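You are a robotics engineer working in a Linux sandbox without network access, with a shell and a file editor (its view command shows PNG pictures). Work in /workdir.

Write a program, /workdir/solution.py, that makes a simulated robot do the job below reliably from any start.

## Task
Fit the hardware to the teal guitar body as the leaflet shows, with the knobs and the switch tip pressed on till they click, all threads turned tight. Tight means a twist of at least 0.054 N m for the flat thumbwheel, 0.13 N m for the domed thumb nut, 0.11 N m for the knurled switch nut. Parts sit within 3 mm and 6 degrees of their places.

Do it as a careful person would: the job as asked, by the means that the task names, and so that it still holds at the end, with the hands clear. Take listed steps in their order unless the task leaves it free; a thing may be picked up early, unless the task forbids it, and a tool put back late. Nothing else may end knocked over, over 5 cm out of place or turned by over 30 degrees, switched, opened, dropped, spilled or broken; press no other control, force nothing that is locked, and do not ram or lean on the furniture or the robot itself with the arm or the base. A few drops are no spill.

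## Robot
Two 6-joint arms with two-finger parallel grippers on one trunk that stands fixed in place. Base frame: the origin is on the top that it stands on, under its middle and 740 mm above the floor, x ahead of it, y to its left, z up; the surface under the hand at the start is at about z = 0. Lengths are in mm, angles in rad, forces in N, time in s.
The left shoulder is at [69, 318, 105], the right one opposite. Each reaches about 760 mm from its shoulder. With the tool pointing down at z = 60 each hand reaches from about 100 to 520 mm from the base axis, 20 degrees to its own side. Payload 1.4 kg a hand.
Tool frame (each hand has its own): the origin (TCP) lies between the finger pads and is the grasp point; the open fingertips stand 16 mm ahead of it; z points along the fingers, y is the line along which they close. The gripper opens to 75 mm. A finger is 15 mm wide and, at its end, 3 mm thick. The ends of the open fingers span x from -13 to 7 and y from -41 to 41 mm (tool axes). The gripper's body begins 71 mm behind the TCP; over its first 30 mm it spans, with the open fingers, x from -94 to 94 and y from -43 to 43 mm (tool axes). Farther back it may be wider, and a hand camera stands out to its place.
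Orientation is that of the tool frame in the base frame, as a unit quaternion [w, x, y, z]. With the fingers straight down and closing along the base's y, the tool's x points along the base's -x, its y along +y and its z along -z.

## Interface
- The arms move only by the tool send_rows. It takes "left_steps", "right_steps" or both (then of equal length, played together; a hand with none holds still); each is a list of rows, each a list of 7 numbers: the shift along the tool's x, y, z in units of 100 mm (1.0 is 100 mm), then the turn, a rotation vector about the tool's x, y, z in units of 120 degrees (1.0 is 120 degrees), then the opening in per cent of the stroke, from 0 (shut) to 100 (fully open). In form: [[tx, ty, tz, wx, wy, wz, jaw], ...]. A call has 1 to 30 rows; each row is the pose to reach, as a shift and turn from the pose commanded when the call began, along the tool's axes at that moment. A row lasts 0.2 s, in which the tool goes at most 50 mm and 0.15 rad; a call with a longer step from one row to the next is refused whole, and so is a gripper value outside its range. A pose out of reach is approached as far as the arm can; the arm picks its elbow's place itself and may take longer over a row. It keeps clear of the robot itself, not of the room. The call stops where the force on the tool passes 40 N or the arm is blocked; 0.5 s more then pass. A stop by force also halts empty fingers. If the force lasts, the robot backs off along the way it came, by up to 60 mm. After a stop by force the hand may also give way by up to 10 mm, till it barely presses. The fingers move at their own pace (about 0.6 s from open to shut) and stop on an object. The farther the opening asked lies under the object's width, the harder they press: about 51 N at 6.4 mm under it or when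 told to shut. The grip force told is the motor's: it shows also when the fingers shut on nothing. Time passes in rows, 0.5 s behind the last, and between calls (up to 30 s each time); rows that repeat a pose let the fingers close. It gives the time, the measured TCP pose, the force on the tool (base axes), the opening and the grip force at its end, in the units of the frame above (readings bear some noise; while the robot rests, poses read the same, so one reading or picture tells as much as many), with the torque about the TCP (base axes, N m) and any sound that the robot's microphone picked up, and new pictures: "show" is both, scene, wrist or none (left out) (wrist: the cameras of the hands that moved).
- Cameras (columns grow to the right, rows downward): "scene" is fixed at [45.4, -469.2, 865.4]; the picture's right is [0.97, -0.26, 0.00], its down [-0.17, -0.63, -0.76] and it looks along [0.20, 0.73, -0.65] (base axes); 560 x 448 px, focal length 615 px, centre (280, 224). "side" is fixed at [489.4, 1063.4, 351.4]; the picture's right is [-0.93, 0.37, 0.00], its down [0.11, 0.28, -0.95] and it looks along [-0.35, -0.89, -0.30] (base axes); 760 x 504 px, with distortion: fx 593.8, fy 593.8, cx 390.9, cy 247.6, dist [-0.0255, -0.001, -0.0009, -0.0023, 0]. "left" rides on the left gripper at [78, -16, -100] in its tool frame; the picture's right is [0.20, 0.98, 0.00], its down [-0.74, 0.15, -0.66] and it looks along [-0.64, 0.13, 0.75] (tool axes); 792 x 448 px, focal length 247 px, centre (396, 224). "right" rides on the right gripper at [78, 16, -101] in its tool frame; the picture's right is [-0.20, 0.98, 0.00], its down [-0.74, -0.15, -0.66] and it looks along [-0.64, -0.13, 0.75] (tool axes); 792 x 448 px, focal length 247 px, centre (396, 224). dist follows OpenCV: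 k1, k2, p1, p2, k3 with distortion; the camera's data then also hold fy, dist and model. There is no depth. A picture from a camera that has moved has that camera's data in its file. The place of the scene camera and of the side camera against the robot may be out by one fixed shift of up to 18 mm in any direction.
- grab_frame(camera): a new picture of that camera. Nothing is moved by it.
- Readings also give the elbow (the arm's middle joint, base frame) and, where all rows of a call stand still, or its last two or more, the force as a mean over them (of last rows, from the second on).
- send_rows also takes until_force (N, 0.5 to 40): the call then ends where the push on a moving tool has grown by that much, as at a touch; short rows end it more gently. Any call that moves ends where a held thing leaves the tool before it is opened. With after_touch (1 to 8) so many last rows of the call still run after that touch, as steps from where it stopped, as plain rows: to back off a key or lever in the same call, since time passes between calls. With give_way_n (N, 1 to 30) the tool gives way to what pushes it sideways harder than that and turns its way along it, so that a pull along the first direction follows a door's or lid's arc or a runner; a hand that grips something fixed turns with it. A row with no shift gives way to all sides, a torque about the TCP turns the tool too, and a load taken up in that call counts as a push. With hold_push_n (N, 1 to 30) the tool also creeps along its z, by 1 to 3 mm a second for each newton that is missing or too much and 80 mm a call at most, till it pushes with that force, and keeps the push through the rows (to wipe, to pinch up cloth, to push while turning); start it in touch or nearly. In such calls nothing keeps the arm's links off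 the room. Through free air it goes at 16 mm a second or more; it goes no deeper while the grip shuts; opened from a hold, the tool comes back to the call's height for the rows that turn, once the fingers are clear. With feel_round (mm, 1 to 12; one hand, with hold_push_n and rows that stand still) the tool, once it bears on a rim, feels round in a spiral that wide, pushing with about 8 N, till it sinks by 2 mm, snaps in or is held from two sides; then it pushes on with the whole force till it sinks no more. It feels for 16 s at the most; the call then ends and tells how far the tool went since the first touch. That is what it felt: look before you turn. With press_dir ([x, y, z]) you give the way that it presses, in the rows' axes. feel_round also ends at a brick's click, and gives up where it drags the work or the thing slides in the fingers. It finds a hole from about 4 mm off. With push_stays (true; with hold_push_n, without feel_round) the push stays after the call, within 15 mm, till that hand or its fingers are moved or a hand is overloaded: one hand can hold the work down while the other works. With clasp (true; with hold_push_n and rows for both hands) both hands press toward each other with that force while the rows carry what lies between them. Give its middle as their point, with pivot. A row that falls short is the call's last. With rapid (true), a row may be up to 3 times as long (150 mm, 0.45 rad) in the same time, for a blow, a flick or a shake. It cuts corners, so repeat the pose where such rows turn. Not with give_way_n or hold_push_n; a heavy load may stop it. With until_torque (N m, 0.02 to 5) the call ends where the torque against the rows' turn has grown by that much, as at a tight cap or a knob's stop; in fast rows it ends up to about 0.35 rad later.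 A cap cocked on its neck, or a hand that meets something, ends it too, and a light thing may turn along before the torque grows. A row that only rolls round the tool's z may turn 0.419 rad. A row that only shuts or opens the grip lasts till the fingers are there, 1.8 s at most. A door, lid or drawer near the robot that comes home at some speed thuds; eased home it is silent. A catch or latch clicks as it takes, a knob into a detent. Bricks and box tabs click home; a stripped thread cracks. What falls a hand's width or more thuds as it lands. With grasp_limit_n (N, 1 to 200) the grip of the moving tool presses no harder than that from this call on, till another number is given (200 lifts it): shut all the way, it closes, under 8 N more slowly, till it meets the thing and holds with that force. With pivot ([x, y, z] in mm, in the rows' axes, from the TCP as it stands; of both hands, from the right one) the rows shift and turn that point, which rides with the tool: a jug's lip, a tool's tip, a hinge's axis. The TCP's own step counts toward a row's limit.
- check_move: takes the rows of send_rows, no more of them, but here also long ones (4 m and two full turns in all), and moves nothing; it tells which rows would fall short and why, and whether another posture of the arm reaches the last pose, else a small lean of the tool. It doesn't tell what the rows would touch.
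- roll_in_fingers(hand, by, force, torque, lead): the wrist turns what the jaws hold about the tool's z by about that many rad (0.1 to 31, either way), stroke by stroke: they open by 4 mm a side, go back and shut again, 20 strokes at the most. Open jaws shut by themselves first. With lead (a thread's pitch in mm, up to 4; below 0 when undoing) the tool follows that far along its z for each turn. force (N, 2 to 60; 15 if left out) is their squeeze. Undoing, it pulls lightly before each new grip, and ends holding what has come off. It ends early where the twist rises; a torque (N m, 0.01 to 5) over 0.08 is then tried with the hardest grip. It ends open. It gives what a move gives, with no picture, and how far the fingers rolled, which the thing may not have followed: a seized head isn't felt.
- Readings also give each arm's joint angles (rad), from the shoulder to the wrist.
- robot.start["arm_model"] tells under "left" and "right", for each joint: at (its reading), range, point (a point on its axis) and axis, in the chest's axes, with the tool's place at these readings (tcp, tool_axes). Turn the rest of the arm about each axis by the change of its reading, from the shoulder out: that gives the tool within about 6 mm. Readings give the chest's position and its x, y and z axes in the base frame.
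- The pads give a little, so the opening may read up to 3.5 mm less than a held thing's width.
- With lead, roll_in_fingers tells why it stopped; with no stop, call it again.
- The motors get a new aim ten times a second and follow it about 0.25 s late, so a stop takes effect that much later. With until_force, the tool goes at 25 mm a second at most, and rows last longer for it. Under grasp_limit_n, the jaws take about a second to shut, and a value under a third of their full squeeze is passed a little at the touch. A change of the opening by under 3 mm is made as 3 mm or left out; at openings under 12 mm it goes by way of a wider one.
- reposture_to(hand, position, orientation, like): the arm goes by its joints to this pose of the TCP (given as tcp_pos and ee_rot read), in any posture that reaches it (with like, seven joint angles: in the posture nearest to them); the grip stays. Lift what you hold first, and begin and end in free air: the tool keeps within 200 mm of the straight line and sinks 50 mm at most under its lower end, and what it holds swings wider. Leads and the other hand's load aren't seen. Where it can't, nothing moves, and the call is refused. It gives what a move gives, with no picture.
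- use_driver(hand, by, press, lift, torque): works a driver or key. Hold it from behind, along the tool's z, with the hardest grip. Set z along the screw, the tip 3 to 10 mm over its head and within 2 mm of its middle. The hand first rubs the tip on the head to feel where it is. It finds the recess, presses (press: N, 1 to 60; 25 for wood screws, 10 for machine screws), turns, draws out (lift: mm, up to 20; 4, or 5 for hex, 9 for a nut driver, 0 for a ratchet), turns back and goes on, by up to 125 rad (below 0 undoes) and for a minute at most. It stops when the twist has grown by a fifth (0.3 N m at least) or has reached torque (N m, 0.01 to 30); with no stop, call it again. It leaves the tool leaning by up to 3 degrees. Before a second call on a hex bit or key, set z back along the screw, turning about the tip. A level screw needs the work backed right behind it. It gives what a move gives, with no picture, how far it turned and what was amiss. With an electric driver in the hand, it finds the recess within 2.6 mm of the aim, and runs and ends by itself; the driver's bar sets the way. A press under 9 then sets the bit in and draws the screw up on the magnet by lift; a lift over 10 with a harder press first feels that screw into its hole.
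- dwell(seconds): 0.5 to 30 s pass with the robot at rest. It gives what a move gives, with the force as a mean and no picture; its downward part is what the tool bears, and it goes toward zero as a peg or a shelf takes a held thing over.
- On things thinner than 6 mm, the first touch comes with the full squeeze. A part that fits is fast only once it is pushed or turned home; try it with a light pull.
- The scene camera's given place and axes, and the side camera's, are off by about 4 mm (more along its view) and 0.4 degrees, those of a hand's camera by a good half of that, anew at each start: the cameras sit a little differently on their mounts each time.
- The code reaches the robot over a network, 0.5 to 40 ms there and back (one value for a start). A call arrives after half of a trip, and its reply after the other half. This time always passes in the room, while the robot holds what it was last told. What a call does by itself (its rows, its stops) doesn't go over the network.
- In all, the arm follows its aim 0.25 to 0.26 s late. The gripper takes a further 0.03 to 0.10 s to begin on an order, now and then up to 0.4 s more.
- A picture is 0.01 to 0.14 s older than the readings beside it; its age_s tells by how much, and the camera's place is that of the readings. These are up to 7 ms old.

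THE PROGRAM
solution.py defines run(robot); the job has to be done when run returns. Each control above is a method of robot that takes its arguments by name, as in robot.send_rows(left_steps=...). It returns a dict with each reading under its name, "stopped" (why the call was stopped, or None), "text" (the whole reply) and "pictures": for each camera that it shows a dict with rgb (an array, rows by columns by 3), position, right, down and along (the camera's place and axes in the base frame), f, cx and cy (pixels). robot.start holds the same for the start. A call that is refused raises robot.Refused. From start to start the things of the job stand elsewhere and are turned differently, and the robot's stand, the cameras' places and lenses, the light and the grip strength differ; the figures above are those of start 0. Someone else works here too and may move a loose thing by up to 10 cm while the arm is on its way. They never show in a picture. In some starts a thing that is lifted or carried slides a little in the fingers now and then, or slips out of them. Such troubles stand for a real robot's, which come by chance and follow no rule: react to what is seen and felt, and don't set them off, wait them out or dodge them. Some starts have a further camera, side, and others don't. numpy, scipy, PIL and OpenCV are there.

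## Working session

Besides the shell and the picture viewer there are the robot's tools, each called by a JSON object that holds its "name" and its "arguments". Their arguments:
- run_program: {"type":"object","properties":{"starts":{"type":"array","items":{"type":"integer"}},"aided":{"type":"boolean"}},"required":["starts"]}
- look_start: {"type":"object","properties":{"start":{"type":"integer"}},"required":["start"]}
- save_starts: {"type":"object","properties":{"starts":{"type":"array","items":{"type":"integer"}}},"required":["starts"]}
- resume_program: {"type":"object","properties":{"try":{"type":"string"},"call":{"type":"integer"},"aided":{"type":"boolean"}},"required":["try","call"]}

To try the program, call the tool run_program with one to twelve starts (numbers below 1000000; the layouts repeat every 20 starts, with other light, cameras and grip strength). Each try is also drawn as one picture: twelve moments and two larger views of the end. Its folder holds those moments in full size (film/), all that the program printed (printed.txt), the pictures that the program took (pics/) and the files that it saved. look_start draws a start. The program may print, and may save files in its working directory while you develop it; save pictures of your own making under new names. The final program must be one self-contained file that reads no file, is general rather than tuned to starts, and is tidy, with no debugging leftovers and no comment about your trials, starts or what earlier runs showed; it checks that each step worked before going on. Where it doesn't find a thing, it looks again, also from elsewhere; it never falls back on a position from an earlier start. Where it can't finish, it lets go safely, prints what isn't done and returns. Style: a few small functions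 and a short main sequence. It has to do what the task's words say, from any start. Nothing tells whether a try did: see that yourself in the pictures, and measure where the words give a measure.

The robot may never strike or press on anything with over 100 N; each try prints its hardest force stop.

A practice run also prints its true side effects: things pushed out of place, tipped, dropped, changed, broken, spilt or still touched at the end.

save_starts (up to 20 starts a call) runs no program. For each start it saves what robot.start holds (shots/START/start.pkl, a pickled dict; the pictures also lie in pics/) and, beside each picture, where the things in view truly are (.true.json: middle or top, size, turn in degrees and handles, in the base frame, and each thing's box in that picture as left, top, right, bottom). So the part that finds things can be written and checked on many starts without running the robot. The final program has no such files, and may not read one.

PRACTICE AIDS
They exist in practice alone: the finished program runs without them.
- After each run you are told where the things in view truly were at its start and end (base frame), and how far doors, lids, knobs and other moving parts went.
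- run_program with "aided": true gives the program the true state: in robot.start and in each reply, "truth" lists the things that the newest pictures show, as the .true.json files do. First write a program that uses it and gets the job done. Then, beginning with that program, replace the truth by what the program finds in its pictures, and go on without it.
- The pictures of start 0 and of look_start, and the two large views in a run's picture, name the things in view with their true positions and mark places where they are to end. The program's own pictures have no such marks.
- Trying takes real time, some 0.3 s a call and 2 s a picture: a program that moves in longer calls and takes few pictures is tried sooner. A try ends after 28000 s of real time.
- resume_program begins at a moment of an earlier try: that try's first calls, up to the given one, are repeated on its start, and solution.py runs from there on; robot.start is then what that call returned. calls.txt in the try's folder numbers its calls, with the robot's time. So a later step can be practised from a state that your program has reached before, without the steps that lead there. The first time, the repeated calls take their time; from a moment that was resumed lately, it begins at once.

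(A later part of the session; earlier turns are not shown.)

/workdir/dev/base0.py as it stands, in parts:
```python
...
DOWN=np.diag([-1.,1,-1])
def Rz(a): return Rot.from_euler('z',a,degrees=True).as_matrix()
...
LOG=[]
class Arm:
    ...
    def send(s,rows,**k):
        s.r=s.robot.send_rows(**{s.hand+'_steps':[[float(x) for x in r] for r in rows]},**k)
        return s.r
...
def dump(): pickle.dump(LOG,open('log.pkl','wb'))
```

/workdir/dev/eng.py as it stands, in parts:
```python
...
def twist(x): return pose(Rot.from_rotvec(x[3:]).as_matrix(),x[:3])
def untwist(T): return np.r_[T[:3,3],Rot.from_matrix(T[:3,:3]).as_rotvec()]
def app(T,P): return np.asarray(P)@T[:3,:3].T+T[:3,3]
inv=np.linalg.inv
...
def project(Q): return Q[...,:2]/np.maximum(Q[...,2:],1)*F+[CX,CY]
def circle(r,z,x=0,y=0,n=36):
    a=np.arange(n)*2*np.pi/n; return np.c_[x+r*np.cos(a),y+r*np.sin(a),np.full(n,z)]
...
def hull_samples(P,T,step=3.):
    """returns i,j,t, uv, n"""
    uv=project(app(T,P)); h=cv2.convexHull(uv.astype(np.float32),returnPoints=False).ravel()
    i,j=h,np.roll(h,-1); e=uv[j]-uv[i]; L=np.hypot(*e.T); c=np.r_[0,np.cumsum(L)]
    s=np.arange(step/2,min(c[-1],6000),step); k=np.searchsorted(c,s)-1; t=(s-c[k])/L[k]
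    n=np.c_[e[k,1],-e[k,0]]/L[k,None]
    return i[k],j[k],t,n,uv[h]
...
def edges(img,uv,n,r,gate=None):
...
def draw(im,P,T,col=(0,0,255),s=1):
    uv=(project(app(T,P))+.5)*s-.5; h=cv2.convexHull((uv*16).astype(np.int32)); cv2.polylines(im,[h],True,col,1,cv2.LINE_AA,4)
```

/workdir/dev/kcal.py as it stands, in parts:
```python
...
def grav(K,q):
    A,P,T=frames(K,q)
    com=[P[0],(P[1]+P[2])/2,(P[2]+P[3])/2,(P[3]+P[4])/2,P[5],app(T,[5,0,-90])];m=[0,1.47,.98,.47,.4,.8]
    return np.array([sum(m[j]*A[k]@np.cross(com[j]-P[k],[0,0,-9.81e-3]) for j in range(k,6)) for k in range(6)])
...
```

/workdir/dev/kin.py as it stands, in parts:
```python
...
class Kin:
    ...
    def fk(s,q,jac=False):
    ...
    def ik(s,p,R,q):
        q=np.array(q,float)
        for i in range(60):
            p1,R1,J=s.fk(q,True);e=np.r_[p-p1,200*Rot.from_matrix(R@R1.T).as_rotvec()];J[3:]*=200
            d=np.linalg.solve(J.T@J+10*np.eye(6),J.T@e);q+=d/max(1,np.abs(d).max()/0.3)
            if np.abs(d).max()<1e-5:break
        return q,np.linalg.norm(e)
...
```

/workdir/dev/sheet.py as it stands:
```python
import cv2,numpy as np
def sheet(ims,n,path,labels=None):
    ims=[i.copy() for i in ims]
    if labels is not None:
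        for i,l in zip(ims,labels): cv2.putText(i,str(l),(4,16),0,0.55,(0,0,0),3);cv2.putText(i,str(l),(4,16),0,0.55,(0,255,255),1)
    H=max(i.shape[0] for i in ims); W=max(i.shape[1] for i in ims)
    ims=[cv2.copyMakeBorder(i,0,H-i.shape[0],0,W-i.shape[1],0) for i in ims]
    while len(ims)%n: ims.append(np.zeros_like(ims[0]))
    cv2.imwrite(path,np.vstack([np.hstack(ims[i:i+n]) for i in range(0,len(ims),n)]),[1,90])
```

View /workdir/start0/pics/000_scene.png

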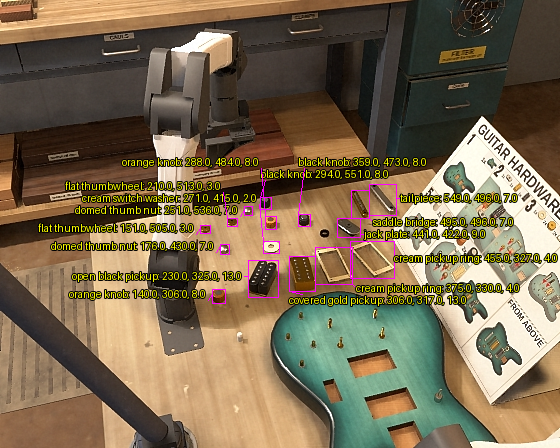

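View /workdir/start0/pics/000_left.png

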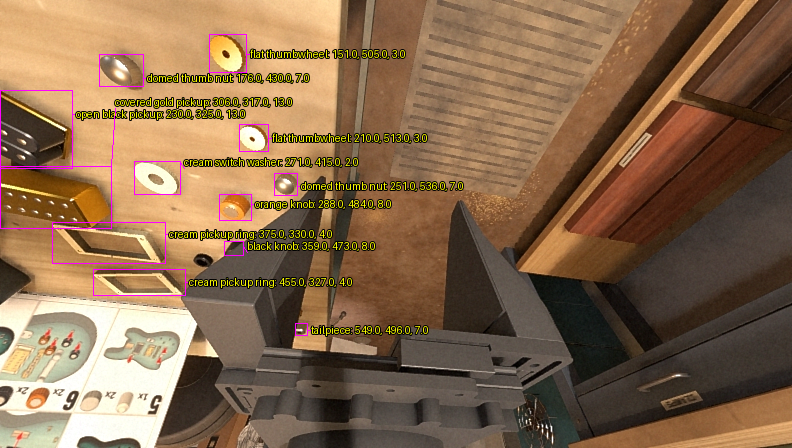

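```bash
cd /workdir && cat dev/steps.py; ls runs/007_start40 runs/006_start0; head -c 1800 runs/007_start40/calls.txt; python3 -c "
import pickle
L=pickle.load(open('runs/007_start40/log.pkl','rb'))
print(len(L)); print([l[0] for l in L][:80]); print(L[3][1]['text'])
"; cat shots/0/pics/000_left.true.json | head -c 900
```

```text
from body0 import *
from sheet import *
np.set_printoptions(precision=2,suppress=True,linewidth=150)
PAR,_=pickle.load(open('body0.pkl','rb'));S=solids(PAR)
for run in ['007_start40']:
    L=pickle.load(open(f'../runs/{run}/log.pkl','rb'))
    B=pose(p=[346.2,62,44]);prev=None;mask=np.zeros((448,792),np.uint8);mask[185:,250:540]=1;mask[300:]=1
    for tag,r,pics in L:
        if tag[0] not in('plain','appr','down'):continue
        pic=pics['left'];img=cv2.GaussianBlur(pic['rgb'].astype(np.float32),(0,0),.6)
        T=inv(campose(pic))@B
        if prev is None:T=coarse(img,mask,S,T)
        T0=T
        for rr in ([10,8,6,4,3,3,2] if prev is None else [4,3,2,2]):
            M=measure(img,mask,S,T,rr,['cav','pocket'] if rr>4 else None);T,e=solve(M,T,rr/4,T0,np.array([10,10,10,.05,.05,.05]))
        B=campose(pic)@T
        e_=r['left_ee_rot'];Tr=pose(Rot.from_quat([*e_[1:],e_[0]]).as_matrix(),r['left_tcp_pos'])
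        if prev is None: X=inv(campose(pic))@Tr;print(B[:3,3],Rot.from_matrix(B[:3,:3]).as_rotvec(degrees=True))
        W=inv(T)@X
        if prev is not None and (run=='006_start0' or tag[0]!='plain'): print(tag[0],tag[1],'true',W[:3,3]-prev[1][:3,3],'err',W[:3,3]-prev[1][:3,3]-tag[1],Rot.from_matrix(W[:3,:3]@prev[1][:3,:3].T).as_rotvec(degrees=True))
        prev=(Tr,W)
L=pickle.load(open(f'../runs/007_start40/log.pkl','rb'))
ims=[cv2.resize(np.ascontiguousarray(p['right']['rgb'][::-1,::-1,::-1])[130:330,280:520],None,fx=2.4,fy=2.4,interpolation=cv2.INTER_CUBIC).astype(float).__mul__(2).clip(0,255).astype(np.uint8) for t,r,p in L if t=='cross']
sheet(ims,3,'../view/a.jpg')
runs/006_start0:
calls.txt
film
film.png
log.pkl
pics
printed.txt
solution.py

runs/007_start40:
calls.txt
film
film.png
log.pkl
pics
printed.txt
solution.py
1 1.8 s send_rows
2 3.1 s send_rows
3 4.5 s send_rows
4 5.2 s send_rows
5 7.5 s send_rows
6 9.9 s send_rows
7 12.2 s send_rows
8 14.5 s send_rows
9 16.9 s send_rows
10 19.2 s send_rows
11 21.5 s send_rows
12 23.8 s send_rows
13 26.2 s send_rows
14 27.1 s send_rows
15 28.0 s send_rows
16 29.0 s send_rows
17 29.9 s send_rows
18 30.6 s send_rows
19 34.0 s send_rows
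20 37.3 s send_rows
21 40.6 s send_rows
22 43.9 s send_rows
23 47.3 s send_rows
24 50.6 s send_rows
25 53.9 s send_rows
26 57.3 s send_rows
27 60.6 s send_rows
28 61.5 s send_rows
29 62.5 s send_rows
30 63.4 s send_rows
31 64.3 s send_rows
32 65.0 s send_rows
33 66.8 s send_rows
34 68.3 s send_rows
35 69.8 s send_rows
36 73.1 s send_rows
37 75.8 s send_rows
38 76.7 s send_rows
39 77.4 s send_rows
40 77.4 s grab_frame
41 78.2 s send_rows
42 78.9 s send_rows
43 78.9 s grab_frame
44 80.0 s send_rows
45 80.7 s send_rows
46 80.7 s grab_frame
32
[('plain', array([0., 0., 0.])), ('appr', array([ 0., -0.,  0.])), ('appr', array([ 0., -0.,  0.])), ('appr', array([ 1.30400005,  0.94708096, -0.70373524])), ('appr', array([-1.26542147, -0.62327446,  0.04132598])), ('appr', array([-2.32503077, -0.21879166, -1.24591095])), ('appr', array([-0.73226735, -0.54425898, -0.31630016])), ('appr', array([ 0.41163054,  1.04251337, -0.12853466])), ('appr', array([ 1.36646347, -0.66519467,  0.35151007])), ('appr', array([ 0.90347018,  0.0940123 , -0.74349925])), ('down', array([ 0,  0, -2])), ('down', array([ 0,  0, -2])), ('down', array([ 0,  0, -2])), ('down', array([ 0,  0, -2])), ('down', array([0, 0, 8])), ('appr', array([-0., -0.,  0.])), ('appr', array([-0., -0., -0.])), ('appr', array([0.54084558, 0.21465912, 0.35537271])), ('appr', array([-0.65382861, -0.12961363,  0.78397547])), ('appr', array([ 1.49343115, -1.25906553,  1.51392377])), ('appr', array([1.34587542, 0.7813114 , 0.26445563])), ('appr', array([-0.31392281,  1.45802068,  1.96025832])), ('appr', array([1.80163487, 1.31510376, 0.35738041])), ('appr', array([-1.20831863, -0.00445413,  0.65647494])), ('down', array([ 0,  0, -2])), ('down', array([ 0,  0, -2])), ('down', array([ 0,  0, -2])), ('down', array([ 0,  0, -2])), ('down',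 array([0, 0, 8])), 'cross', 'cross', 'cross']
time_s: 12.2
left_tcp_pos: [331.3, 114.3, 96.8]
left_ee_rot: [-0.007, 0.171, 0.985, 0.006]
left_contact_force: [1.4, -0.1, 0.1]
left_wrist_torque: [0.01, -0.01, -0.02]
left_finger_gap: 29.7
left_grasp_force: 0.1
left_joint angles: [0.572, 0.403, 0.0, 1.454, 1.302, 1.576, 0.229]
left_elbow: [164.0, 233.1, 348.0]
right_tcp_pos: [398.3, -297.3, 121.0]
right_ee_rot: [-0.013, 0.0, 1.0, 0.001]
right_contact_force: [-0.2, 0.5, 0.1]
right_wrist_torque: [-0.01, 0.02, 0.01]
right_finger_gap: 75.0
right_grasp_force: 0.0
right_joint angles: [0.007, 0.459, 0.0, 1.279, 1.429, 1.569, 0.007]
right_elbow: [196.9, -298.9, 342.0]
left joints allow a turn about the tool's z of: [2.269, -1.92]
chest position: [-0.0, 0.2, 105.0]
chest axes: [[1.0, 0.0, 0.0], [0.0, 1.0, 0.0], [0.0, 0.0, 1.0]]
{"time_s": 0.0, "things": [{"name": "open black pickup", "centre": [230.0, 325.0, 13.0], "size": [38.0, 70.0, 26.0], "yaw": -34.0, "tilt": 0, "foot_top_z": [0.0, 26.0], "box": [0, 90, 72, 168]}, {"name": "cream pickup ring", "centre": [375.0, 330.0, 4.0], "size": [48.0, 90.0, 8.0], "yaw": 0.0, "tilt": 0, "foot_top_z": [0.0, 8.0], "box": [52, 222, 165, 263]}, {"name": "covered gold pickup", "centre": [306.0, 317.0, 13.0], "size": [38.0, 70.0, 26.0], "yaw": -7.0, "tilt": 0, "foot_top_z": [0.0, 26.0], "box": [0, 166, 111, 228]}, {"name": "cream pickup ring", "centre": [455.0, 327.0, 4.0], "size": [48.0, 90.0, 8.0], "yaw": 12.0, "tilt": 0, "foot_top_z": [0.0, 8.0], "box": [93, 269, 185, 295]}, {"name": "saddle bridge", "centre": [495.0, 496.0, 7.0], "size": [14.0, 90.0, 13.0], "yaw": -2.0, "tilt": 0, "foot_top_z": [0.0, 13.0]}, {"name": "tailpiece", "centre": [549.0, 496.0, 7.0], "size": [18
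```

```bash
cd /workdir && cat > dev/exp_fric.py <<'EOF'
def pose(R=np.eye(3),p=(0,0,0)):
    T=np.eye(4);T[:3,:3]=R;T[:3,3]=p;return T
def run(robot):
    rng=np.random.default_rng(0)
    for hand,p,yaw in (('left',[330,170,135],-30),('right',[330,-170,135],30)):
        K=Kin(robot.start,hand);A=Arm(robot,hand)
        C=pose(A.R,A.p)
        def to(Ts,**k):
            nonlocal C
            rows=[]
            for T in Ts:
                D=np.linalg.inv(C)@T;rows.append([*D[:3,3]/100,*Rot.from_matrix(D[:3,:3]).as_rotvec()/np.radians(120),50])
            C=Ts[-1];r=A.send(rows,**k);return r
        def line(T,n):
            w=Rot.from_matrix(C[:3,:3].T@T[:3,:3]).as_rotvec()
            return [pose(C[:3,:3]@Rot.from_rotvec(w*i/n).as_matrix(),C[:3,3]+(T[:3,3]-C[:3,3])*i/n) for i in range(1,n+1)]
        home=C
        for pp in (p,[p[0]+110,p[1]*1.3,100],[p[0]-60,p[1]*1.6,110]):
            r=to(line(pose(Rz(yaw)@DOWN,pp),16),show='wrist')
            q,_=K.ik(C[:3,3],C[:3,:3],np.array(r[hand+'_joint angles'])[K.ids]);q0=q.copy()
            LOG.append((hand,'big',q.copy(),r))
            for i in range(36 if pp is p else 12):
                n=1 if i%3==0 else 4
                d=np.radians(rng.uniform(-1,1,6))*(.5 if i%2 else 1.2)+(q0-q)*.3
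                r=to([pose(*K.fk(q+d*j/n)[::-1]) for j in range(1,n+1)]);q=q+d
                LOG.append((hand,n,q.copy(),r))
                if i==5:
                    r=robot.dwell(seconds=2);LOG.append((hand,'dwell',q.copy(),r))
        to(line(home,16))
    LOG.append(robot.start);dump()
EOF
(cat dev/base0.py; sed '/^if __name__/,$d' dev/kin.py; cat dev/exp_fric.py) > solution.py
```

```text
(no output)
```

{"name": "run_program", "arguments": {"starts": [3,6]}}

```text
start 3: the program ran to its end; ended at 184 s after 134 calls; force stops 0; side effects: none; picture: runs/010_start3/film.png
truly, at the start (base frame, mm): open black pickup middle [142.0, 220.0, 13.0], turned -34.0 degrees; cream pickup ring middle [322.0, 298.0, 4.0], turned -11.0 degrees; covered gold pickup middle [234.0, 330.0, 13.0], turned 13.0 degrees; cream pickup ring middle [439.0, 328.0, 4.0], turned 15.0 degrees; saddle bridge middle [433.0, 458.0, 7.0], turned -9.0 degrees; tailpiece middle [511.0, 465.0, 7.0], turned -11.0 degrees; jack plate middle [367.0, 492.0, 9.0], turned -95.0 degrees; cream switch washer middle [322.0, 395.0, 2.0], turned -92.0 degrees; flat thumbwheel middle [266.0, 466.0, 3.0], turned -73.0 degrees; domed thumb nut middle [160.0, 531.0, 7.0], turned -57.0 degrees; flat thumbwheel middle [122.0, 448.0, 3.0], turned -66.0 degrees; domed thumb nut middle [141.0, 359.0, 7.0], turned -73.0 degrees; black knob middle [386.0, 549.0, 8.0], turned -85.0 degrees; black knob middle [322.0, 507.0, 8.0], turned -89.0 degrees; orange knob middle [153.0, 307.0, 8.0], turned -80.0 degrees; orange knob middle [167.0, 416.0, 8.0], turned -72.0 degrees
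truly, at the end (base frame, mm): open black pickup middle [142.0, 220.0, 13.0], turned -34.0 degrees; cream pickup ring middle [322.0, 298.0, 4.0], turned -11.0 degrees; covered gold pickup middle [234.0, 330.0, 13.0], turned 13.0 degrees; cream pickup ring middle [439.0, 328.0, 4.0], turned 15.0 degrees; saddle bridge middle [433.0, 458.0, 7.0], turned -9.0 degrees; tailpiece middle [511.0, 465.0, 7.0], turned -11.0 degrees; jack plate middle [367.0, 492.0, 9.0], turned -95.0 degrees; cream switch washer middle [322.0, 395.0, 2.0], turned -92.0 degrees; flat thumbwheel middle [266.0, 466.0, 3.0], turned -73.0 degrees; domed thumb nut middle [160.0, 531.0, 7.0], turned -57.0 degrees; flat thumbwheel middle [122.0, 448.0, 3.0], turned -66.0 degrees; domed thumb nut middle [141.0, 359.0, 7.0], turned -73.0 degrees; black knob middle [386.0, 549.0, 8.0], turned -85.0 degrees; black knob middle [322.0, 507.0, 8.0], turned -89.0 degrees; orange knob middle [153.0, 307.0, 8.0], turned -80.0 degrees; orange knob middle [167.0, 416.0, 8.0], turned -72.0 degrees

start 6: the program ran to its end; ended at 179 s after 134 calls; force stops 0; side effects: none; picture: runs/010_start6/film.png
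truly, at the start (base frame, mm): open black pickup middle [134.0, 38.0, 13.0], turned 11.0 degrees; cream pickup ring middle [382.0, 134.0, 4.0], turned -2.0 degrees; covered gold pickup middle [283.0, 89.0, 13.0], turned 14.0 degrees; cream pickup ring middle [456.0, 107.0, 4.0], turned 6.0 degrees; saddle bridge middle [423.0, 253.0, 7.0], turned 2.0 degrees; tailpiece middle [479.0, 303.0, 7.0], turned -15.0 degrees; jack plate middle [374.0, 326.0, 9.0], turned -106.0 degrees; cream switch washer middle [320.0, 164.0, 2.0], turned -96.0 degrees; flat thumbwheel middle [267.0, 346.0, 3.0], turned -105.0 degrees; domed thumb nut middle [385.0, 261.0, 7.0], turned -90.0 degrees; flat thumbwheel middle [270.0, 180.0, 3.0], turned -92.0 degrees; domed thumb nut middle [147.0, 215.0, 7.0], turned -120.0 degrees; black knob middle [245.0, 266.0, 8.0], turned -122.0 degrees; black knob middle [297.0, 296.0, 8.0], turned -70.0 degrees; orange knob middle [102.0, 135.0, 8.0], turned -68.0 degrees; orange knob middle [201.0, 192.0, 8.0], turned -74.0 degrees
truly, at the end (base frame, mm): open black pickup middle [134.0, 38.0, 13.0], turned 11.0 degrees; cream pickup ring middle [382.0, 134.0, 4.0], turned -2.0 degrees; covered gold pickup middle [283.0, 89.0, 13.0], turned 14.0 degrees; cream pickup ring middle [456.0, 107.0, 4.0], turned 6.0 degrees; saddle bridge middle [423.0, 253.0, 7.0], turned 2.0 degrees; tailpiece middle [479.0, 303.0, 7.0], turned -15.0 degrees; jack plate middle [374.0, 326.0, 9.0], turned -106.0 degrees; cream switch washer middle [320.0, 164.0, 2.0], turned -96.0 degrees; flat thumbwheel middle [267.0, 346.0, 3.0], turned -105.0 degrees; domed thumb nut middle [385.0, 261.0, 7.0], turned -90.0 degrees; flat thumbwheel middle [270.0, 180.0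, 3.0], turned -92.0 degrees; domed thumb nut middle [147.0, 215.0, 7.0], turned -120.0 degrees; black knob middle [245.0, 266.0, 8.0], turned -122.0 degrees; black knob middle [297.0, 296.0, 8.0], turned -70.0 degrees; orange knob middle [102.0, 135.0, 8.0], turned -68.0 degrees; orange knob middle [201.0, 192.0, 8.0], turned -74.0 degrees
```

```bash
cd /workdir/dev && cat > fric.py <<'EOF'
from kin import *
from kcal import grav
from PIL import Image
import cv2
np.set_printoptions(precision=2,suppress=True,linewidth=170)
im=np.full((4*220,6*220,3),255,np.uint8);row=0
for run in ('010_start3','010_start6'):
    L=pickle.load(open(f'../runs/{run}/log.pkl','rb'));st=L.pop()
    for hand in('left','right'):
        K=Kin(st,hand);D=[]
        for h,n,qc,r in L:
            if h!=hand:continue
            q=np.array(r[h+'_joint angles'])[K.ids];J=K.fk(q,True)[2]
            tau=J.T@np.r_[np.array(r[h+'_contact_force'])/1000,r[h+'_wrist_torque']]
            D.append((np.degrees(qc-q),tau,grav(K,q),q))
        lead,tau,g,q=map(np.array,zip(*D))
        print(run,hand)
        for k in range(6):
            A=np.c_[tau[:,k],g[:,k]-g[:,k].mean(),np.ones(len(g))];c=np.linalg.lstsq(A,lead[:,k],rcond=None)[0]
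            print(k,'deg/Nm,deg/g,const',c,'res',(lead[:,k]-A@c).std().round(3),'lead',np.percentile(lead[:,k],[3,97]),'tau',np.percentile(tau[:,k],[3,97]))
            for a,b in zip(lead[:,k],tau[:,k]): cv2.circle(im,(int(k*220+110+a*80),int(row*220+110-b*60)),2,(0,0,0))
            cv2.rectangle(im,(k*220,row*220),(k*220+220,row*220+220),(200,0,0))
        row+=1
        if row==1:
            qc=np.array([d[2] for d in L if d[0]==hand]);print(np.c_[np.degrees(np.diff(qc,axis=0))[:24,:3],np.degrees(np.diff(q,axis=0))[:24,:3],lead[1:25]])
cv2.imwrite('../view/a.jpg',im)
EOF
python3 fric.py
```

```text
010_start3 left
0 deg/Nm,deg/g,const [-0.19  0.   -0.03] res 0.126 lead [-0.25  0.18] tau [-0.3   0.25]
1 deg/Nm,deg/g,const [-0.11  0.02 -0.06] res 0.246 lead [-0.57  0.37] tau [-0.4   0.83]
2 deg/Nm,deg/g,const [-0.12 -0.37 -0.17] res 0.242 lead [-0.65  0.22] tau [-1.2   1.94]
3 deg/Nm,deg/g,const [-0.02 -0.66  0.17] res 0.207 lead [-0.19  0.51] tau [-0.76  1.2 ]
4 deg/Nm,deg/g,const [-0.32 -0.13 -0.01] res 0.161 lead [-0.31  0.3 ] tau [-0.13  0.14]
5 deg/Nm,deg/g,const [-0.4  -7.9  -0.03] res 0.137 lead [-0.25  0.28] tau [-0.1  0.1]
[[ 0.33 -0.55 -1.1   0.    0.17 -1.78  0.07 -0.06 -0.18 -0.19  0.34  0.06]
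 [ 0.01  0.4   0.37  0.06  0.29  0.29  0.02  0.04 -0.09  0.02  0.14 -0.16]
 [ 0.76 -1.07  0.77  0.69 -0.46  0.63  0.09 -0.57  0.05 -0.18  0.25 -0.01]
 [-0.53  0.29 -0.48 -0.29 -0.11  0.   -0.15 -0.16 -0.44  0.16 -0.02 -0.04]
 [ 0.11  0.    1.33  0.   -0.29  0.97 -0.05  0.13 -0.08  0.27  0.01 -0.06]
 [-0.01  0.17 -0.63 -0.11  0.17 -0.11  0.06  0.12 -0.6   0.37 -0.06 -0.14]
 [ 0.    0.    0.    0.    0.    0.    0.06  0.12 -0.6   0.37 -0.06 -0.14]
 [-0.23  1.16  0.97  0.    1.2   0.63 -0.18  0.08 -0.26  0.4  -0.28 -0.12]
 [-0.03 -0.28 -0.47 -0.29  0.11 -0.52  0.08 -0.31 -0.22  0.39 -0.29 -0.03]
 [-1.12  0.76  0.47 -0.86  0.17  0.52 -0.18  0.28 -0.27  0.22  0.3  -0.03]
 [ 0.05 -0.61 -0.41 -0.23 -0.11 -0.29  0.1  -0.22 -0.4   0.11 -0.02  0.02]
 [-0.03 -0.8  -1.22  0.11 -0.74 -1.2  -0.04 -0.28 -0.42  0.23 -0.02  0.34]
 [-0.09  0.6  -0.01  0.    0.17 -0.11 -0.13  0.15 -0.31  0.05  0.03 -0.01]
 [ 0.09  1.07  0.13  0.    0.97  0.11 -0.04  0.25 -0.3   0.34  0.02  0.11]
 [ 0.66 -0.38  0.35  0.52  0.    0.17  0.1  -0.13 -0.12  0.04 -0.05  0.02]
 [-0.19  0.34  0.49  0.    0.23  0.63 -0.09 -0.02 -0.26  0.47 -0.24  0.04]
 [ 0.5   0.14 -0.65  0.46  0.17 -0.74 -0.05 -0.06 -0.16 -0.06  0.06  0.09]
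 [-0.92  0.76  0.97 -0.86  0.92  0.8  -0.11 -0.21  0.01  0.14  0.02 -0.29]
 [ 0.5  -0.18 -0.49  0.29 -0.11 -0.4   0.1  -0.27 -0.08  0.03 -0.01 -0.08]
 [-1.06  0.01  0.16 -0.69 -0.06  0.23 -0.27 -0.2  -0.15  0.18  0.03 -0.24]
 [ 0.62 -0.54  0.27  0.17 -0.11  0.11  0.18 -0.62  0.01 -0.02  0.24 -0.07]
 [-0.2  -0.56  0.88  0.23 -1.09  0.97 -0.25 -0.09 -0.09  0.23 -0.13 -0.19]
 [ 0.62 -0.5  -0.88  0.4  -0.34 -0.57 -0.02 -0.24 -0.4   0.23 -0.01 -0.15]
 [ 0.79  0.07 -0.75  0.74 -0.06 -0.92  0.03 -0.11 -0.23  0.05  0.07 -0.12]]
010_start3 right
0 deg/Nm,deg/g,const [-0.26  0.   -0.05] res 0.158 lead [-0.35  0.22] tau [-0.31  0.33]
1 deg/Nm,deg/g,const [ 0.02 -0.01  0.02] res 0.249 lead [-0.38  0.45] tau [-0.44  1.05]
2 deg/Nm,deg/g,const [-0.03 -0.9  -0.12] res 0.218 lead [-0.47  0.27] tau [-1.35  1.85]
3 deg/Nm,deg/g,const [-0.05 -0.17  0.07] res 0.188 lead [-0.26  0.41] tau [-0.98  1.21]
4 deg/Nm,deg/g,const [ 0.03 -0.27 -0.02] res 0.178 lead [-0.3   0.26] tau [-0.18  0.19]
5 deg/Nm,deg/g,const [ 0.33 -5.02 -0.06] res 0.135 lead [-0.26  0.16] tau [-0.09  0.1 ]
010_start6 left
0 deg/Nm,deg/g,const [-0.1   0.   -0.04] res 0.155 lead [-0.3   0.26] tau [-0.37  0.21]
1 deg/Nm,deg/g,const [-0.09  0.01  0.01] res 0.235 lead [-0.41  0.39] tau [-0.49  0.76]
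2 deg/Nm,deg/g,const [-0.03  0.31 -0.1 ] res 0.202 lead [-0.41  0.29] tau [-1.25  1.8 ]
3 deg/Nm,deg/g,const [-0.08 -0.25  0.12] res 0.147 lead [-0.16  0.37] tau [-0.96  1.14]
4 deg/Nm,deg/g,const [ 0.06  0.03 -0.02] res 0.163 lead [-0.3   0.24] tau [-0.14  0.2 ]
5 deg/Nm,deg/g,const [-0.95 -9.97  0.05] res 0.15 lead [-0.25  0.33] tau [-0.1   0.06]
010_start6 right
0 deg/Nm,deg/g,const [-0.05  0.   -0.05] res 0.152 lead [-0.33  0.29] tau [-0.31  0.26]
1 deg/Nm,deg/g,const [-0.12 -0.02 -0.03] res 0.23 lead [-0.47  0.38] tau [-0.4   0.63]
2 deg/Nm,deg/g,const [-0.02 -1.87 -0.06] res 0.207 lead [-0.49  0.37] tau [-1.13  1.35]
3 deg/Nm,deg/g,const [-0.13  0.59  0.  ] res 0.184 lead [-0.32  0.37] tau [-0.71  0.93]
4 deg/Nm,deg/g,const [-0.09 -0.74 -0.05] res 0.179 lead [-0.36  0.2 ] tau [-0.14  0.21]
5 deg/Nm,deg/g,const [-0.17 -2.68 -0.08] res 0.159 lead [-0.4   0.17] tau [-0.12  0.07]
```

```bash
cd /workdir/dev
python3 -c "
import pickle,cv2,numpy as np
from sheet import sheet
D,NOM=pickle.load(open('fing.pkl','rb'))
print([(i,d[0],d[2]) for i,d in enumerate(D) if i>=40])
def c(i): return cv2.resize((255*(D[i][3]['rgb'][150:330,235:555,::-1]/255.)**.6).astype(np.uint8),None,fx=2.6,fy=2.6,interpolation=cv2.INTER_CUBIC)
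sheet([c(i) for i in (40,43,46,49)],2,'../view/a.jpg')
"
```

```text
[(40, (0, 'left'), 74.9), (41, (0, 'left'), 60.1), (42, (0, 'left'), 45.0), (43, (0, 'left'), 29.9), (44, (0, 'left'), 15.1), (45, (0, 'left'), 0.0), (46, (0, 'right'), 74.9), (47, (0, 'right'), 60.1), (48, (0, 'right'), 45.0), (49, (0, 'right'), 29.9), (50, (0, 'right'), 15.1), (51, (0, 'right'), 0.0), (52, (20, 'left'), 74.9), (53, (20, 'left'), 60.0), (54, (20, 'left'), 44.8), (55, (20, 'left'), 30.0), (56, (20, 'left'), 14.8), (57, (20, 'left'), 0.0), (58, (20, 'right'), 74.9), (59, (20, 'right'), 60.0), (60, (20, 'right'), 44.8), (61, (20, 'right'), 30.0), (62, (20, 'right'), 14.8), (63, (20, 'right'), 0.0)]
```

View /workdir/view/a.jpg

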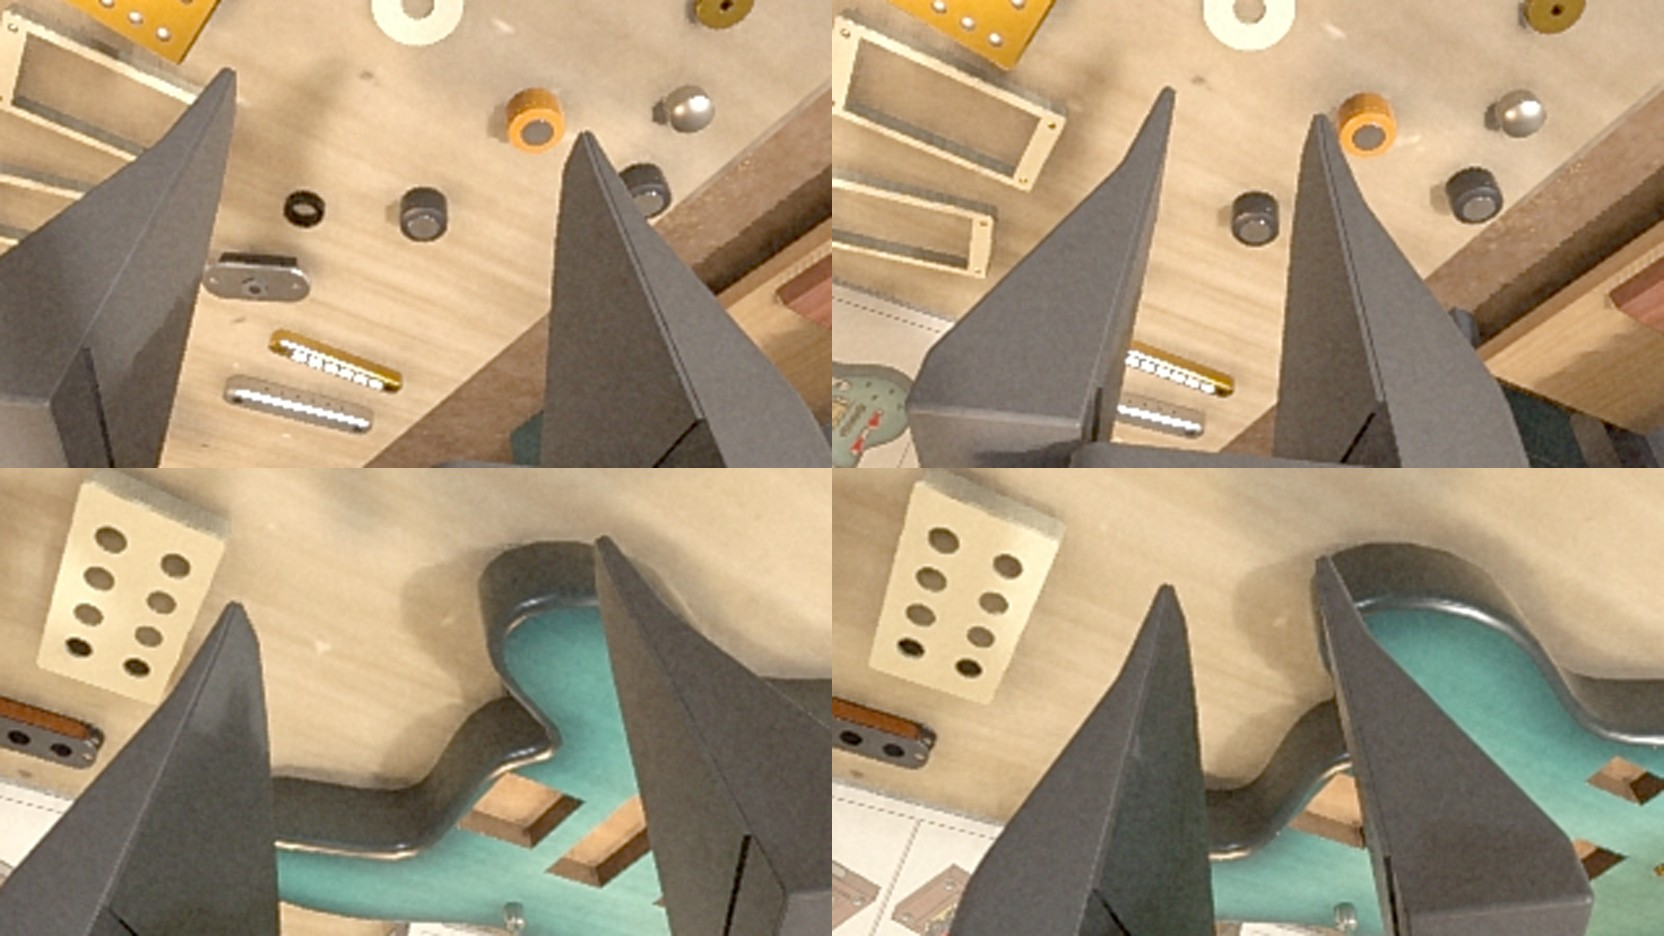

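```bash
cd /workdir/dev && cat > finger2.py <<'EOF'
from eng import *
from sheet import *
import pickle
from scipy.optimize import least_squares
from scipy.sparse import lil_matrix
np.set_printoptions(precision=2,suppress=True,linewidth=170)
D,NOM=pickle.load(open('fing.pkl','rb'))
P0=dict(f0=5,b0=-5,i0=0,o0=2.5,z0=16, f1=6,b1=-13,i1=0.3,o1=7,z1=-10, f2=7.5,b2=-30,i2=1,o2=24.5,z2=-64)
names=list(P0)
def verts(p,gap):
    V=[]
    for s in(1,-1):
        for k in range(3):
            f,b,i,o,z=[p[c+str(k)] for c in'fbioz'];g=gap/2
            V+=[[f,s*(g+i),z],[f,s*(g+o),z],[b,s*(g+i),z]]
    return np.array(V,float)
SOL=[np.arange(6)+o for o in(0,3,9,12)]
keys=sorted({d[0] for d in D});off={k:np.zeros(6) for k in keys}
IM=[cv2.GaussianBlur(d[3]['rgb'].astype(np.float32),(0,0),.6) for d in D]
def Tof(d,x): return inv(NOM[d[1]]@twist(x*[1,1,1,.01745,.01745,.01745]))
def meas(d,img,p,x,r):
    V=verts(p,d[2]);T=Tof(d,x);H=[hull_samples(V[s],T,2.) for s in SOL];out=[]
    for a,(s,(i,j,t,n,poly)) in enumerate(zip(SOL,H)):
        i,j=s[i],s[j];X=V[i]*(1-t[:,None])+V[j]*t[:,None];uv=project(app(T,X));ok=X[:,2]>-50
        for b,h in enumerate(H):
            if b!=a: ok&=np.array([cv2.pointPolygonTest(h[4].astype(np.float32),tuple(map(float,u+nn*1.5)),True)<0 for u,nn in zip(uv,n)])
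        if not ok.any():continue
        dd,sc=edges(img,uv[ok],n[ok],r);g=sc>1.5
        out.append((i[ok][g],j[ok][g],t[ok][g],n[ok][g],((uv[ok]*n[ok]).sum(1)+dd)[g]))
    return [np.concatenate(o) for o in zip(*out)]
p=dict(P0)
for rnd,r in enumerate([10,8,6,4,3,2,2]):
    M=[meas(d,im,p,off[d[0]],r) for d,im in zip(D,IM)]
    def f(x):
        pp=dict(zip(names,x));o=x[len(names):].reshape(-1,6);out=[]
        for d,(i,j,t,n,c) in zip(D,M):
            V=verts(pp,d[2]);X=V[i]*(1-t[:,None])+V[j]*t[:,None];e=(c-(project(app(Tof(d,o[keys.index(d[0])]),X))*n).sum(1))/(r/5)
            out.append(np.sign(e)*np.sqrt(np.log1p(e*e))*.5)
        return np.concatenate(out+[(o/[1.2,1.2,1.2,.15,.15,.15]).ravel(),(x[:len(names)]-list(P0.values()))/10,[(pp['z2']+64)*10]])
    x0=np.r_[list(p.values()),np.ravel([off[k] for k in keys])];N=len(f(x0));S=lil_matrix((N,len(x0)),dtype=int);S[:,:len(names)]=1;a=0
    for d,m in zip(D,M):
        k=len(names)+6*keys.index(d[0]);S[a:a+len(m[0]),k:k+6]=1;a+=len(m[0])
    for k in range(6*len(keys)):S[a+k,len(names)+k]=1
    from scipy.optimize._numdiff import approx_derivative
    R=least_squares(f,x0,jac=lambda x:approx_derivative(f,x,sparsity=S,abs_step=1e-4,method='2-point').toarray(),max_nfev=10)
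    p=dict(zip(names,R.x));o=R.x[len(names):].reshape(-1,6);off=dict(zip(keys,o))
    print(r,np.median(abs(R.fun[:a]))*2*r/5,{k:round(float(v),2) for k,v in p.items()},o.std(0),o.mean(0))
G=np.array([untwist(inv(NOM[k[1]])@[d for d in D if d[0]==k][0][4])*[1,1,1,57.3,57.3,57.3] for k in keys]);print('given std',G.std(0),'corr',[np.corrcoef(G[:,i],o[:,i])[0,1].round(2) for i in range(6)])
print(np.c_[o,G][:8])
ims=[]
for k in(40,43,47,10):
    d=D[k];im=cv2.resize((255*(d[3]['rgb'][:,:,::-1]/255.)**.6).astype(np.uint8),None,fx=3,fy=3,interpolation=cv2.INTER_CUBIC);V=verts(p,d[2])
    for s in SOL:draw(im,V[s],Tof(d,off[d[0]]),s=3)
    ims.append(im[450:900,780:1600])
sheet(ims,2,'../view/a.jpg')
EOF
time python3 finger2.py
```

```text
10 0.3613028573362071 {'f0': 6.43, 'b0': -4.24, 'i0': -0.21, 'o0': 2.68, 'z0': 13.71, 'f1': 6.35, 'b1': -20.91, 'i1': -0.12, 'o1': 6.15, 'z1': -9.39, 'f2': 7.5, 'b2': -62.16, 'i2': 2.85, 'o2': 27.19, 'z2': -64.0} [1.27 1.44 1.28 0.04 0.06 0.03] [-0.24  0.02  0.03 -0.   -0.01  0.01]
8 0.2747232475320842 {'f0': 6.38, 'b0': -5.2, 'i0': -0.22, 'o0': 2.9, 'z0': 13.71, 'f1': 5.91, 'b1': -23.2, 'i1': 0.01, 'o1': 5.99, 'z1': -8.03, 'f2': 7.39, 'b2': -75.67, 'i2': 4.17, 'o2': 27.47, 'z2': -64.0} [1.35 1.36 1.9  0.04 0.05 0.05] [-0.27  0.02  0.01 -0.01 -0.    0.01]
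6 0.24343701178272484 {'f0': 6.32, 'b0': -5.39, 'i0': -0.2, 'o0': 2.92, 'z0': 13.73, 'f1': 5.89, 'b1': -23.65, 'i1': 0.1, 'o1': 6.03, 'z1': -8.06, 'f2': 7.14, 'b2': -76.52, 'i2': 4.21, 'o2': 27.7, 'z2': -64.0} [1.36 1.38 2.09 0.05 0.06 0.06] [-0.28  0.02  0.   -0.01  0.    0.02]
4 0.19971486932813043 {'f0': 6.2, 'b0': -5.49, 'i0': -0.16, 'o0': 3.0, 'z0': 13.87, 'f1': 5.86, 'b1': -24.14, 'i1': 0.21, 'o1': 6.01, 'z1': -8.1, 'f2': 6.78, 'b2': -76.85, 'i2': 4.28, 'o2': 28.13, 'z2': -64.0} [1.37 1.39 2.24 0.06 0.06 0.09] [-0.29  0.02 -0.   -0.01  0.01  0.02]
3 0.17331895283514034 {'f0': 6.13, 'b0': -5.58, 'i0': -0.13, 'o0': 3.04, 'z0': 13.95, 'f1': 5.87, 'b1': -24.56, 'i1': 0.28, 'o1': 6.01, 'z1': -8.28, 'f2': 6.52, 'b2': -76.9, 'i2': 4.3, 'o2': 28.44, 'z2': -64.0} [1.37 1.4  2.31 0.07 0.07 0.1 ] [-0.3   0.01 -0.01 -0.02  0.01  0.02]
2 0.1462256806148666 {'f0': 6.1, 'b0': -5.6, 'i0': -0.13, 'o0': 3.09, 'z0': 13.96, 'f1': 5.9, 'b1': -24.68, 'i1': 0.35, 'o1': 5.82, 'z1': -8.03, 'f2': 6.26, 'b2': -76.86, 'i2': 4.3, 'o2': 28.77, 'z2': -64.0} [1.38 1.41 2.37 0.08 0.07 0.12] [-0.32  0.01 -0.01 -0.02  0.02  0.02]
2 0.1414330903824959 {'f0': 6.08, 'b0': -5.6, 'i0': -0.13, 'o0': 3.1, 'z0': 13.98, 'f1': 5.91, 'b1': -24.67, 'i1': 0.37, 'o1': 5.76, 'z1': -7.91, 'f2': 6.24, 'b2': -76.7, 'i2': 4.27, 'o2': 28.79, 'z2': -64.0} [1.38 1.41 2.37 0.08 0.07 0.12] [-0.32  0.01 -0.01 -0.02  0.02  0.02]
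given std [0.44 0.54 0.45 0.06 0.06 0.05] corr [np.float64(0.06), np.float64(0.08), np.float64(0.14), np.float64(-0.07), np.float64(0.08), np.float64(-0.01)]
[[ 1.96 -0.41 -1.73  0.04  0.1   0.   -0.04 -0.09 -0.43  0.   -0.03 -0.07]
 [ 0.37 -2.22  2.71 -0.29 -0.14  0.11 -0.74  1.1   0.43 -0.07 -0.   -0.05]
 [ 0.02  0.03 -2.29 -0.07  0.04 -0.01 -0.06  0.03 -0.27  0.13  0.04 -0.07]
 [-1.26  0.04 -3.47 -0.04 -0.05  0.01  0.15  0.62  0.63 -0.06 -0.11 -0.04]
 [ 0.03  1.49 -4.19 -0.09  0.06  0.02 -0.16 -0.12 -0.13  0.    0.01 -0.02]
 [-1.01 -0.78  3.53  0.05 -0.08 -0.11  0.19  0.87  0.67 -0.03 -0.09  0.05]
 [-2.16  0.76 -5.21  0.   -0.1  -0.06 -0.3   0.3   0.18 -0.04  0.13  0.03]
 [ 1.04 -0.77  1.49  0.05  0.14  0.15  0.25 -0.94 -0.89 -0.08  0.07 -0.01]]
real	0m47.417s
user	1m14.556s
sys	0m2.977s
```

View /workdir/view/a.jpg

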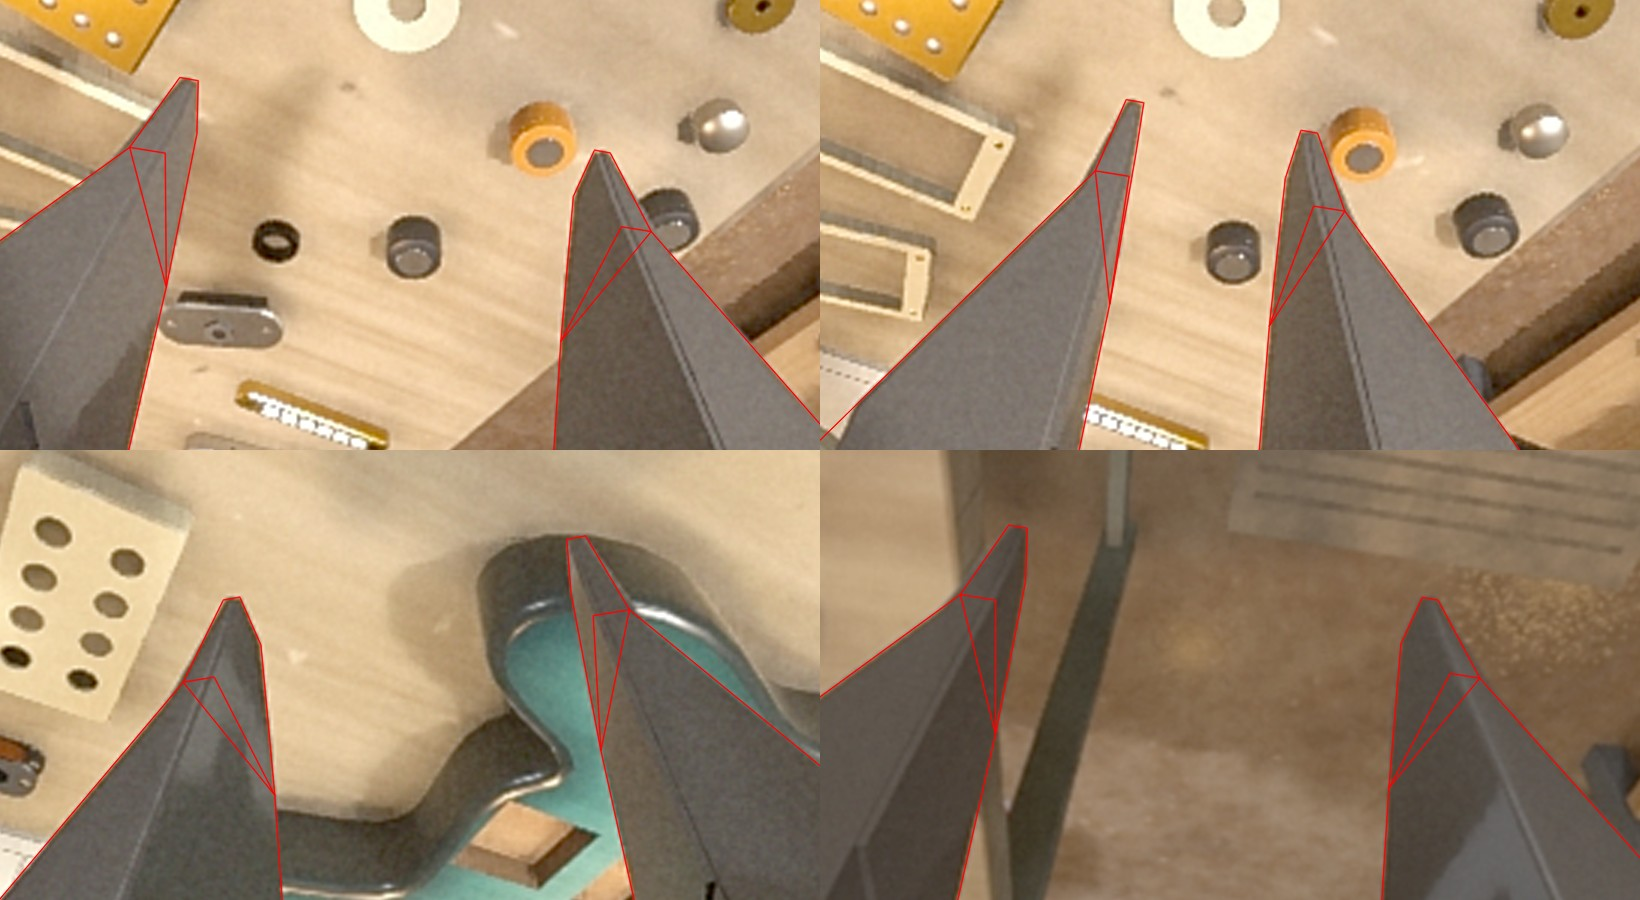

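```bash
cd /workdir/dev && python3 -c "
import pickle,cv2,numpy as np
D,NOM=pickle.load(open('fing.pkl','rb'))
print(D[0][3].keys())
print([(round(d[3]['f'],1),d[3]['cx'],d[3]['cy'],d[3].get('dist')) for d in D[:40]])
print({k:v.round(4).tolist() for k,v in NOM.items()})
L=pickle.load(open('../runs/008_start20/log.pkl','rb'))
print([(i,l[0]) for i,l in enumerate(L)])
"; cat ../runs/008_start20/solution.py | tail -22
```

```text
dict_keys(['position', 'right', 'down', 'along', 'f', 'cx', 'cy', 'age_s', 'rgb'])
[(247.4, 396.0, 224.0, None), (247.4, 396.0, 224.0, None), (247.4, 396.0, 224.0, None), (247.4, 396.0, 224.0, None), (247.4, 396.0, 224.0, None), (247.4, 396.0, 224.0, None), (247.4, 396.0, 224.0, None), (247.4, 396.0, 224.0, None), (247.4, 396.0, 224.0, None), (247.4, 396.0, 224.0, None), (247.4, 396.0, 224.0, None), (247.4, 396.0, 224.0, None), (247.4, 396.0, 224.0, None), (247.4, 396.0, 224.0, None), (247.4, 396.0, 224.0, None), (247.4, 396.0, 224.0, None), (247.4, 396.0, 224.0, None), (247.4, 396.0, 224.0, None), (247.4, 396.0, 224.0, None), (247.4, 396.0, 224.0, None), (247.4, 396.0, 224.0, None), (247.4, 396.0, 224.0, None), (247.4, 396.0, 224.0, None), (247.4, 396.0, 224.0, None), (247.4, 396.0, 224.0, None), (247.4, 396.0, 224.0, None), (247.4, 396.0, 224.0, None), (247.4, 396.0, 224.0, None), (247.4, 396.0, 224.0, None), (247.4, 396.0, 224.0, None), (247.4, 396.0, 224.0, None), (247.4, 396.0, 224.0, None), (247.4, 396.0, 224.0, None), (247.4, 396.0, 224.0, None), (247.4, 396.0, 224.0, None), (247.4, 396.0, 224.0, None), (247.4, 396.0, 224.0, None), (247.4, 396.0, 224.0, None), (247.4, 396.0, 224.0, None), (247.4, 396.0, 224.0, None)]
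{'left': [[0.2023, -0.7384, -0.6433, 78.2064], [0.9793, 0.1526, 0.1328, -16.3154], [0.0001, -0.6569, 0.754, -101.2712], [0.0, 0.0, 0.0, 1.0]], 'right': [[-0.2029, -0.7388, -0.6427, 78.1501], [0.9792, -0.1527, -0.1336, 16.7004], [0.0006, -0.6564, 0.7544, -101.4503], [0.0, 0.0, 0.0, 1.0]]}
[(0, ('body',)), (1, ('body',)), (2, ('body',)), (3, ('body',)), (4, ('tip', [170, 200])), (5, ('tip', [170, 200])), (6, ('tip', [170, 200])), (7, ('black', [230, 325])), (8, ('black', [230, 325])), (9, ('black', [230, 325])), (10, ('gold', [306, 317])), (11, ('gold', [306, 317])), (12, ('gold', [306, 317])), (13, ('ring', [375, 330])), (14, ('ring', [375, 330])), (15, ('ring', [375, 330])), (16, ('jack', [441, 422])), (17, ('jack', [441, 422])), (18, ('jack', [441, 422])), (19, ('bridge', [495, 496])), (20, ('bridge', [495, 496])), (21, ('bridge', [495, 496])), (22, ('tail', [549, 496])), (23, ('tail', [549, 496])), (24, ('tail', [549, 496])), (25, ('nut', [385, 420])), (26, ('nut', [385, 420])), (27, ('nut', [385, 420])), (28, ('knob', [359, 473])), (29, ('knob', [359, 473])), (30, ('knob', [359, 473])), (31, ('knobo', [288, 484])), (32, ('knobo', [288, 484])), (33, ('knobo', [288, 484])), (34, ('washer', [271, 415])), (35, ('washer', [271, 415])), (36, ('washer', [271, 415])), (37, ('dome', [251, 536])), (38, ('dome', [251, 536])), (39, ('dome', [251, 536])), (40, ('wheel', [210, 513])), (41, ('wheel', [210, 513])), (42, ('wheel', [210, 513]))]
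        rows=[[*(d*i/n/100),*(w*i/n/np.radians(120)),s.jaw] for i in range(1,n+1)]
        return s.send(rows,**k)
    def snap(s,tag,cam=None):
        r=s.robot.grab_frame(camera=cam or s.hand)
        LOG.append((tag,r)); return r
def dump(): pickle.dump(LOG,open('log.pkl','wb'))
def run(robot):
    L=Arm(robot,'left')
    def v(tag,p,R):
        L.go(p,R); r=L.go(p,R,show='wrist'); LOG.append((tag,{k:v for k,v in r.items() if k!='pictures'},r['pictures']['left']))
        if np.linalg.norm(L.p-p)>6: print(tag,np.round(p),L.p,L.F)
    L.go([300,450,130],DOWN,100)
    for p,yaw,tl in [([330,130,120],0,0),([300,100,110],-70,0),([400,140,110],-20,20),([280,180,110],-40,0)]: v(('body',),np.array(p,float),Rz(yaw)@Ry(-tl)@DOWN)
    L.go([300,300,120],DOWN)
    for n,p,yaws in [('tip',[170,200],[0,-35]),('black',[230,325],[-34,40]),('gold',[306,317],[-7,60]),('ring',[375,330],[0,70]),('jack',[441,422],[26,-30]),('bridge',[495,496],[0,50]),('tail',[549,496],[5,45]),('nut',[385,420],[20,-20]),
        ('knob',[359,473],[30,0]),('knobo',[288,484],[30,0]),('washer',[271,415],[30,0]),('dome',[251,536],[45,10]),('wheel',[210,513],[45,10])]:
        for yaw,tl,z,ang in [(yaws[0],28,70,42),(yaws[0],28,66,58),(yaws[1],20,68,36)]:
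            if n=='tip': z+=14;tl=15;ang=min(ang,42)-12
            R=Rz(yaw)@Ry(-tl)@DOWN; off=R@[78,-16,-100]; cz=z+off[2]
            C=np.array([*p,8.])+Rz(yaw)@[-(cz-8)*np.tan(np.radians(ang)),-10,cz-8]
            v((n,p),C-off,R)
    dump()
```

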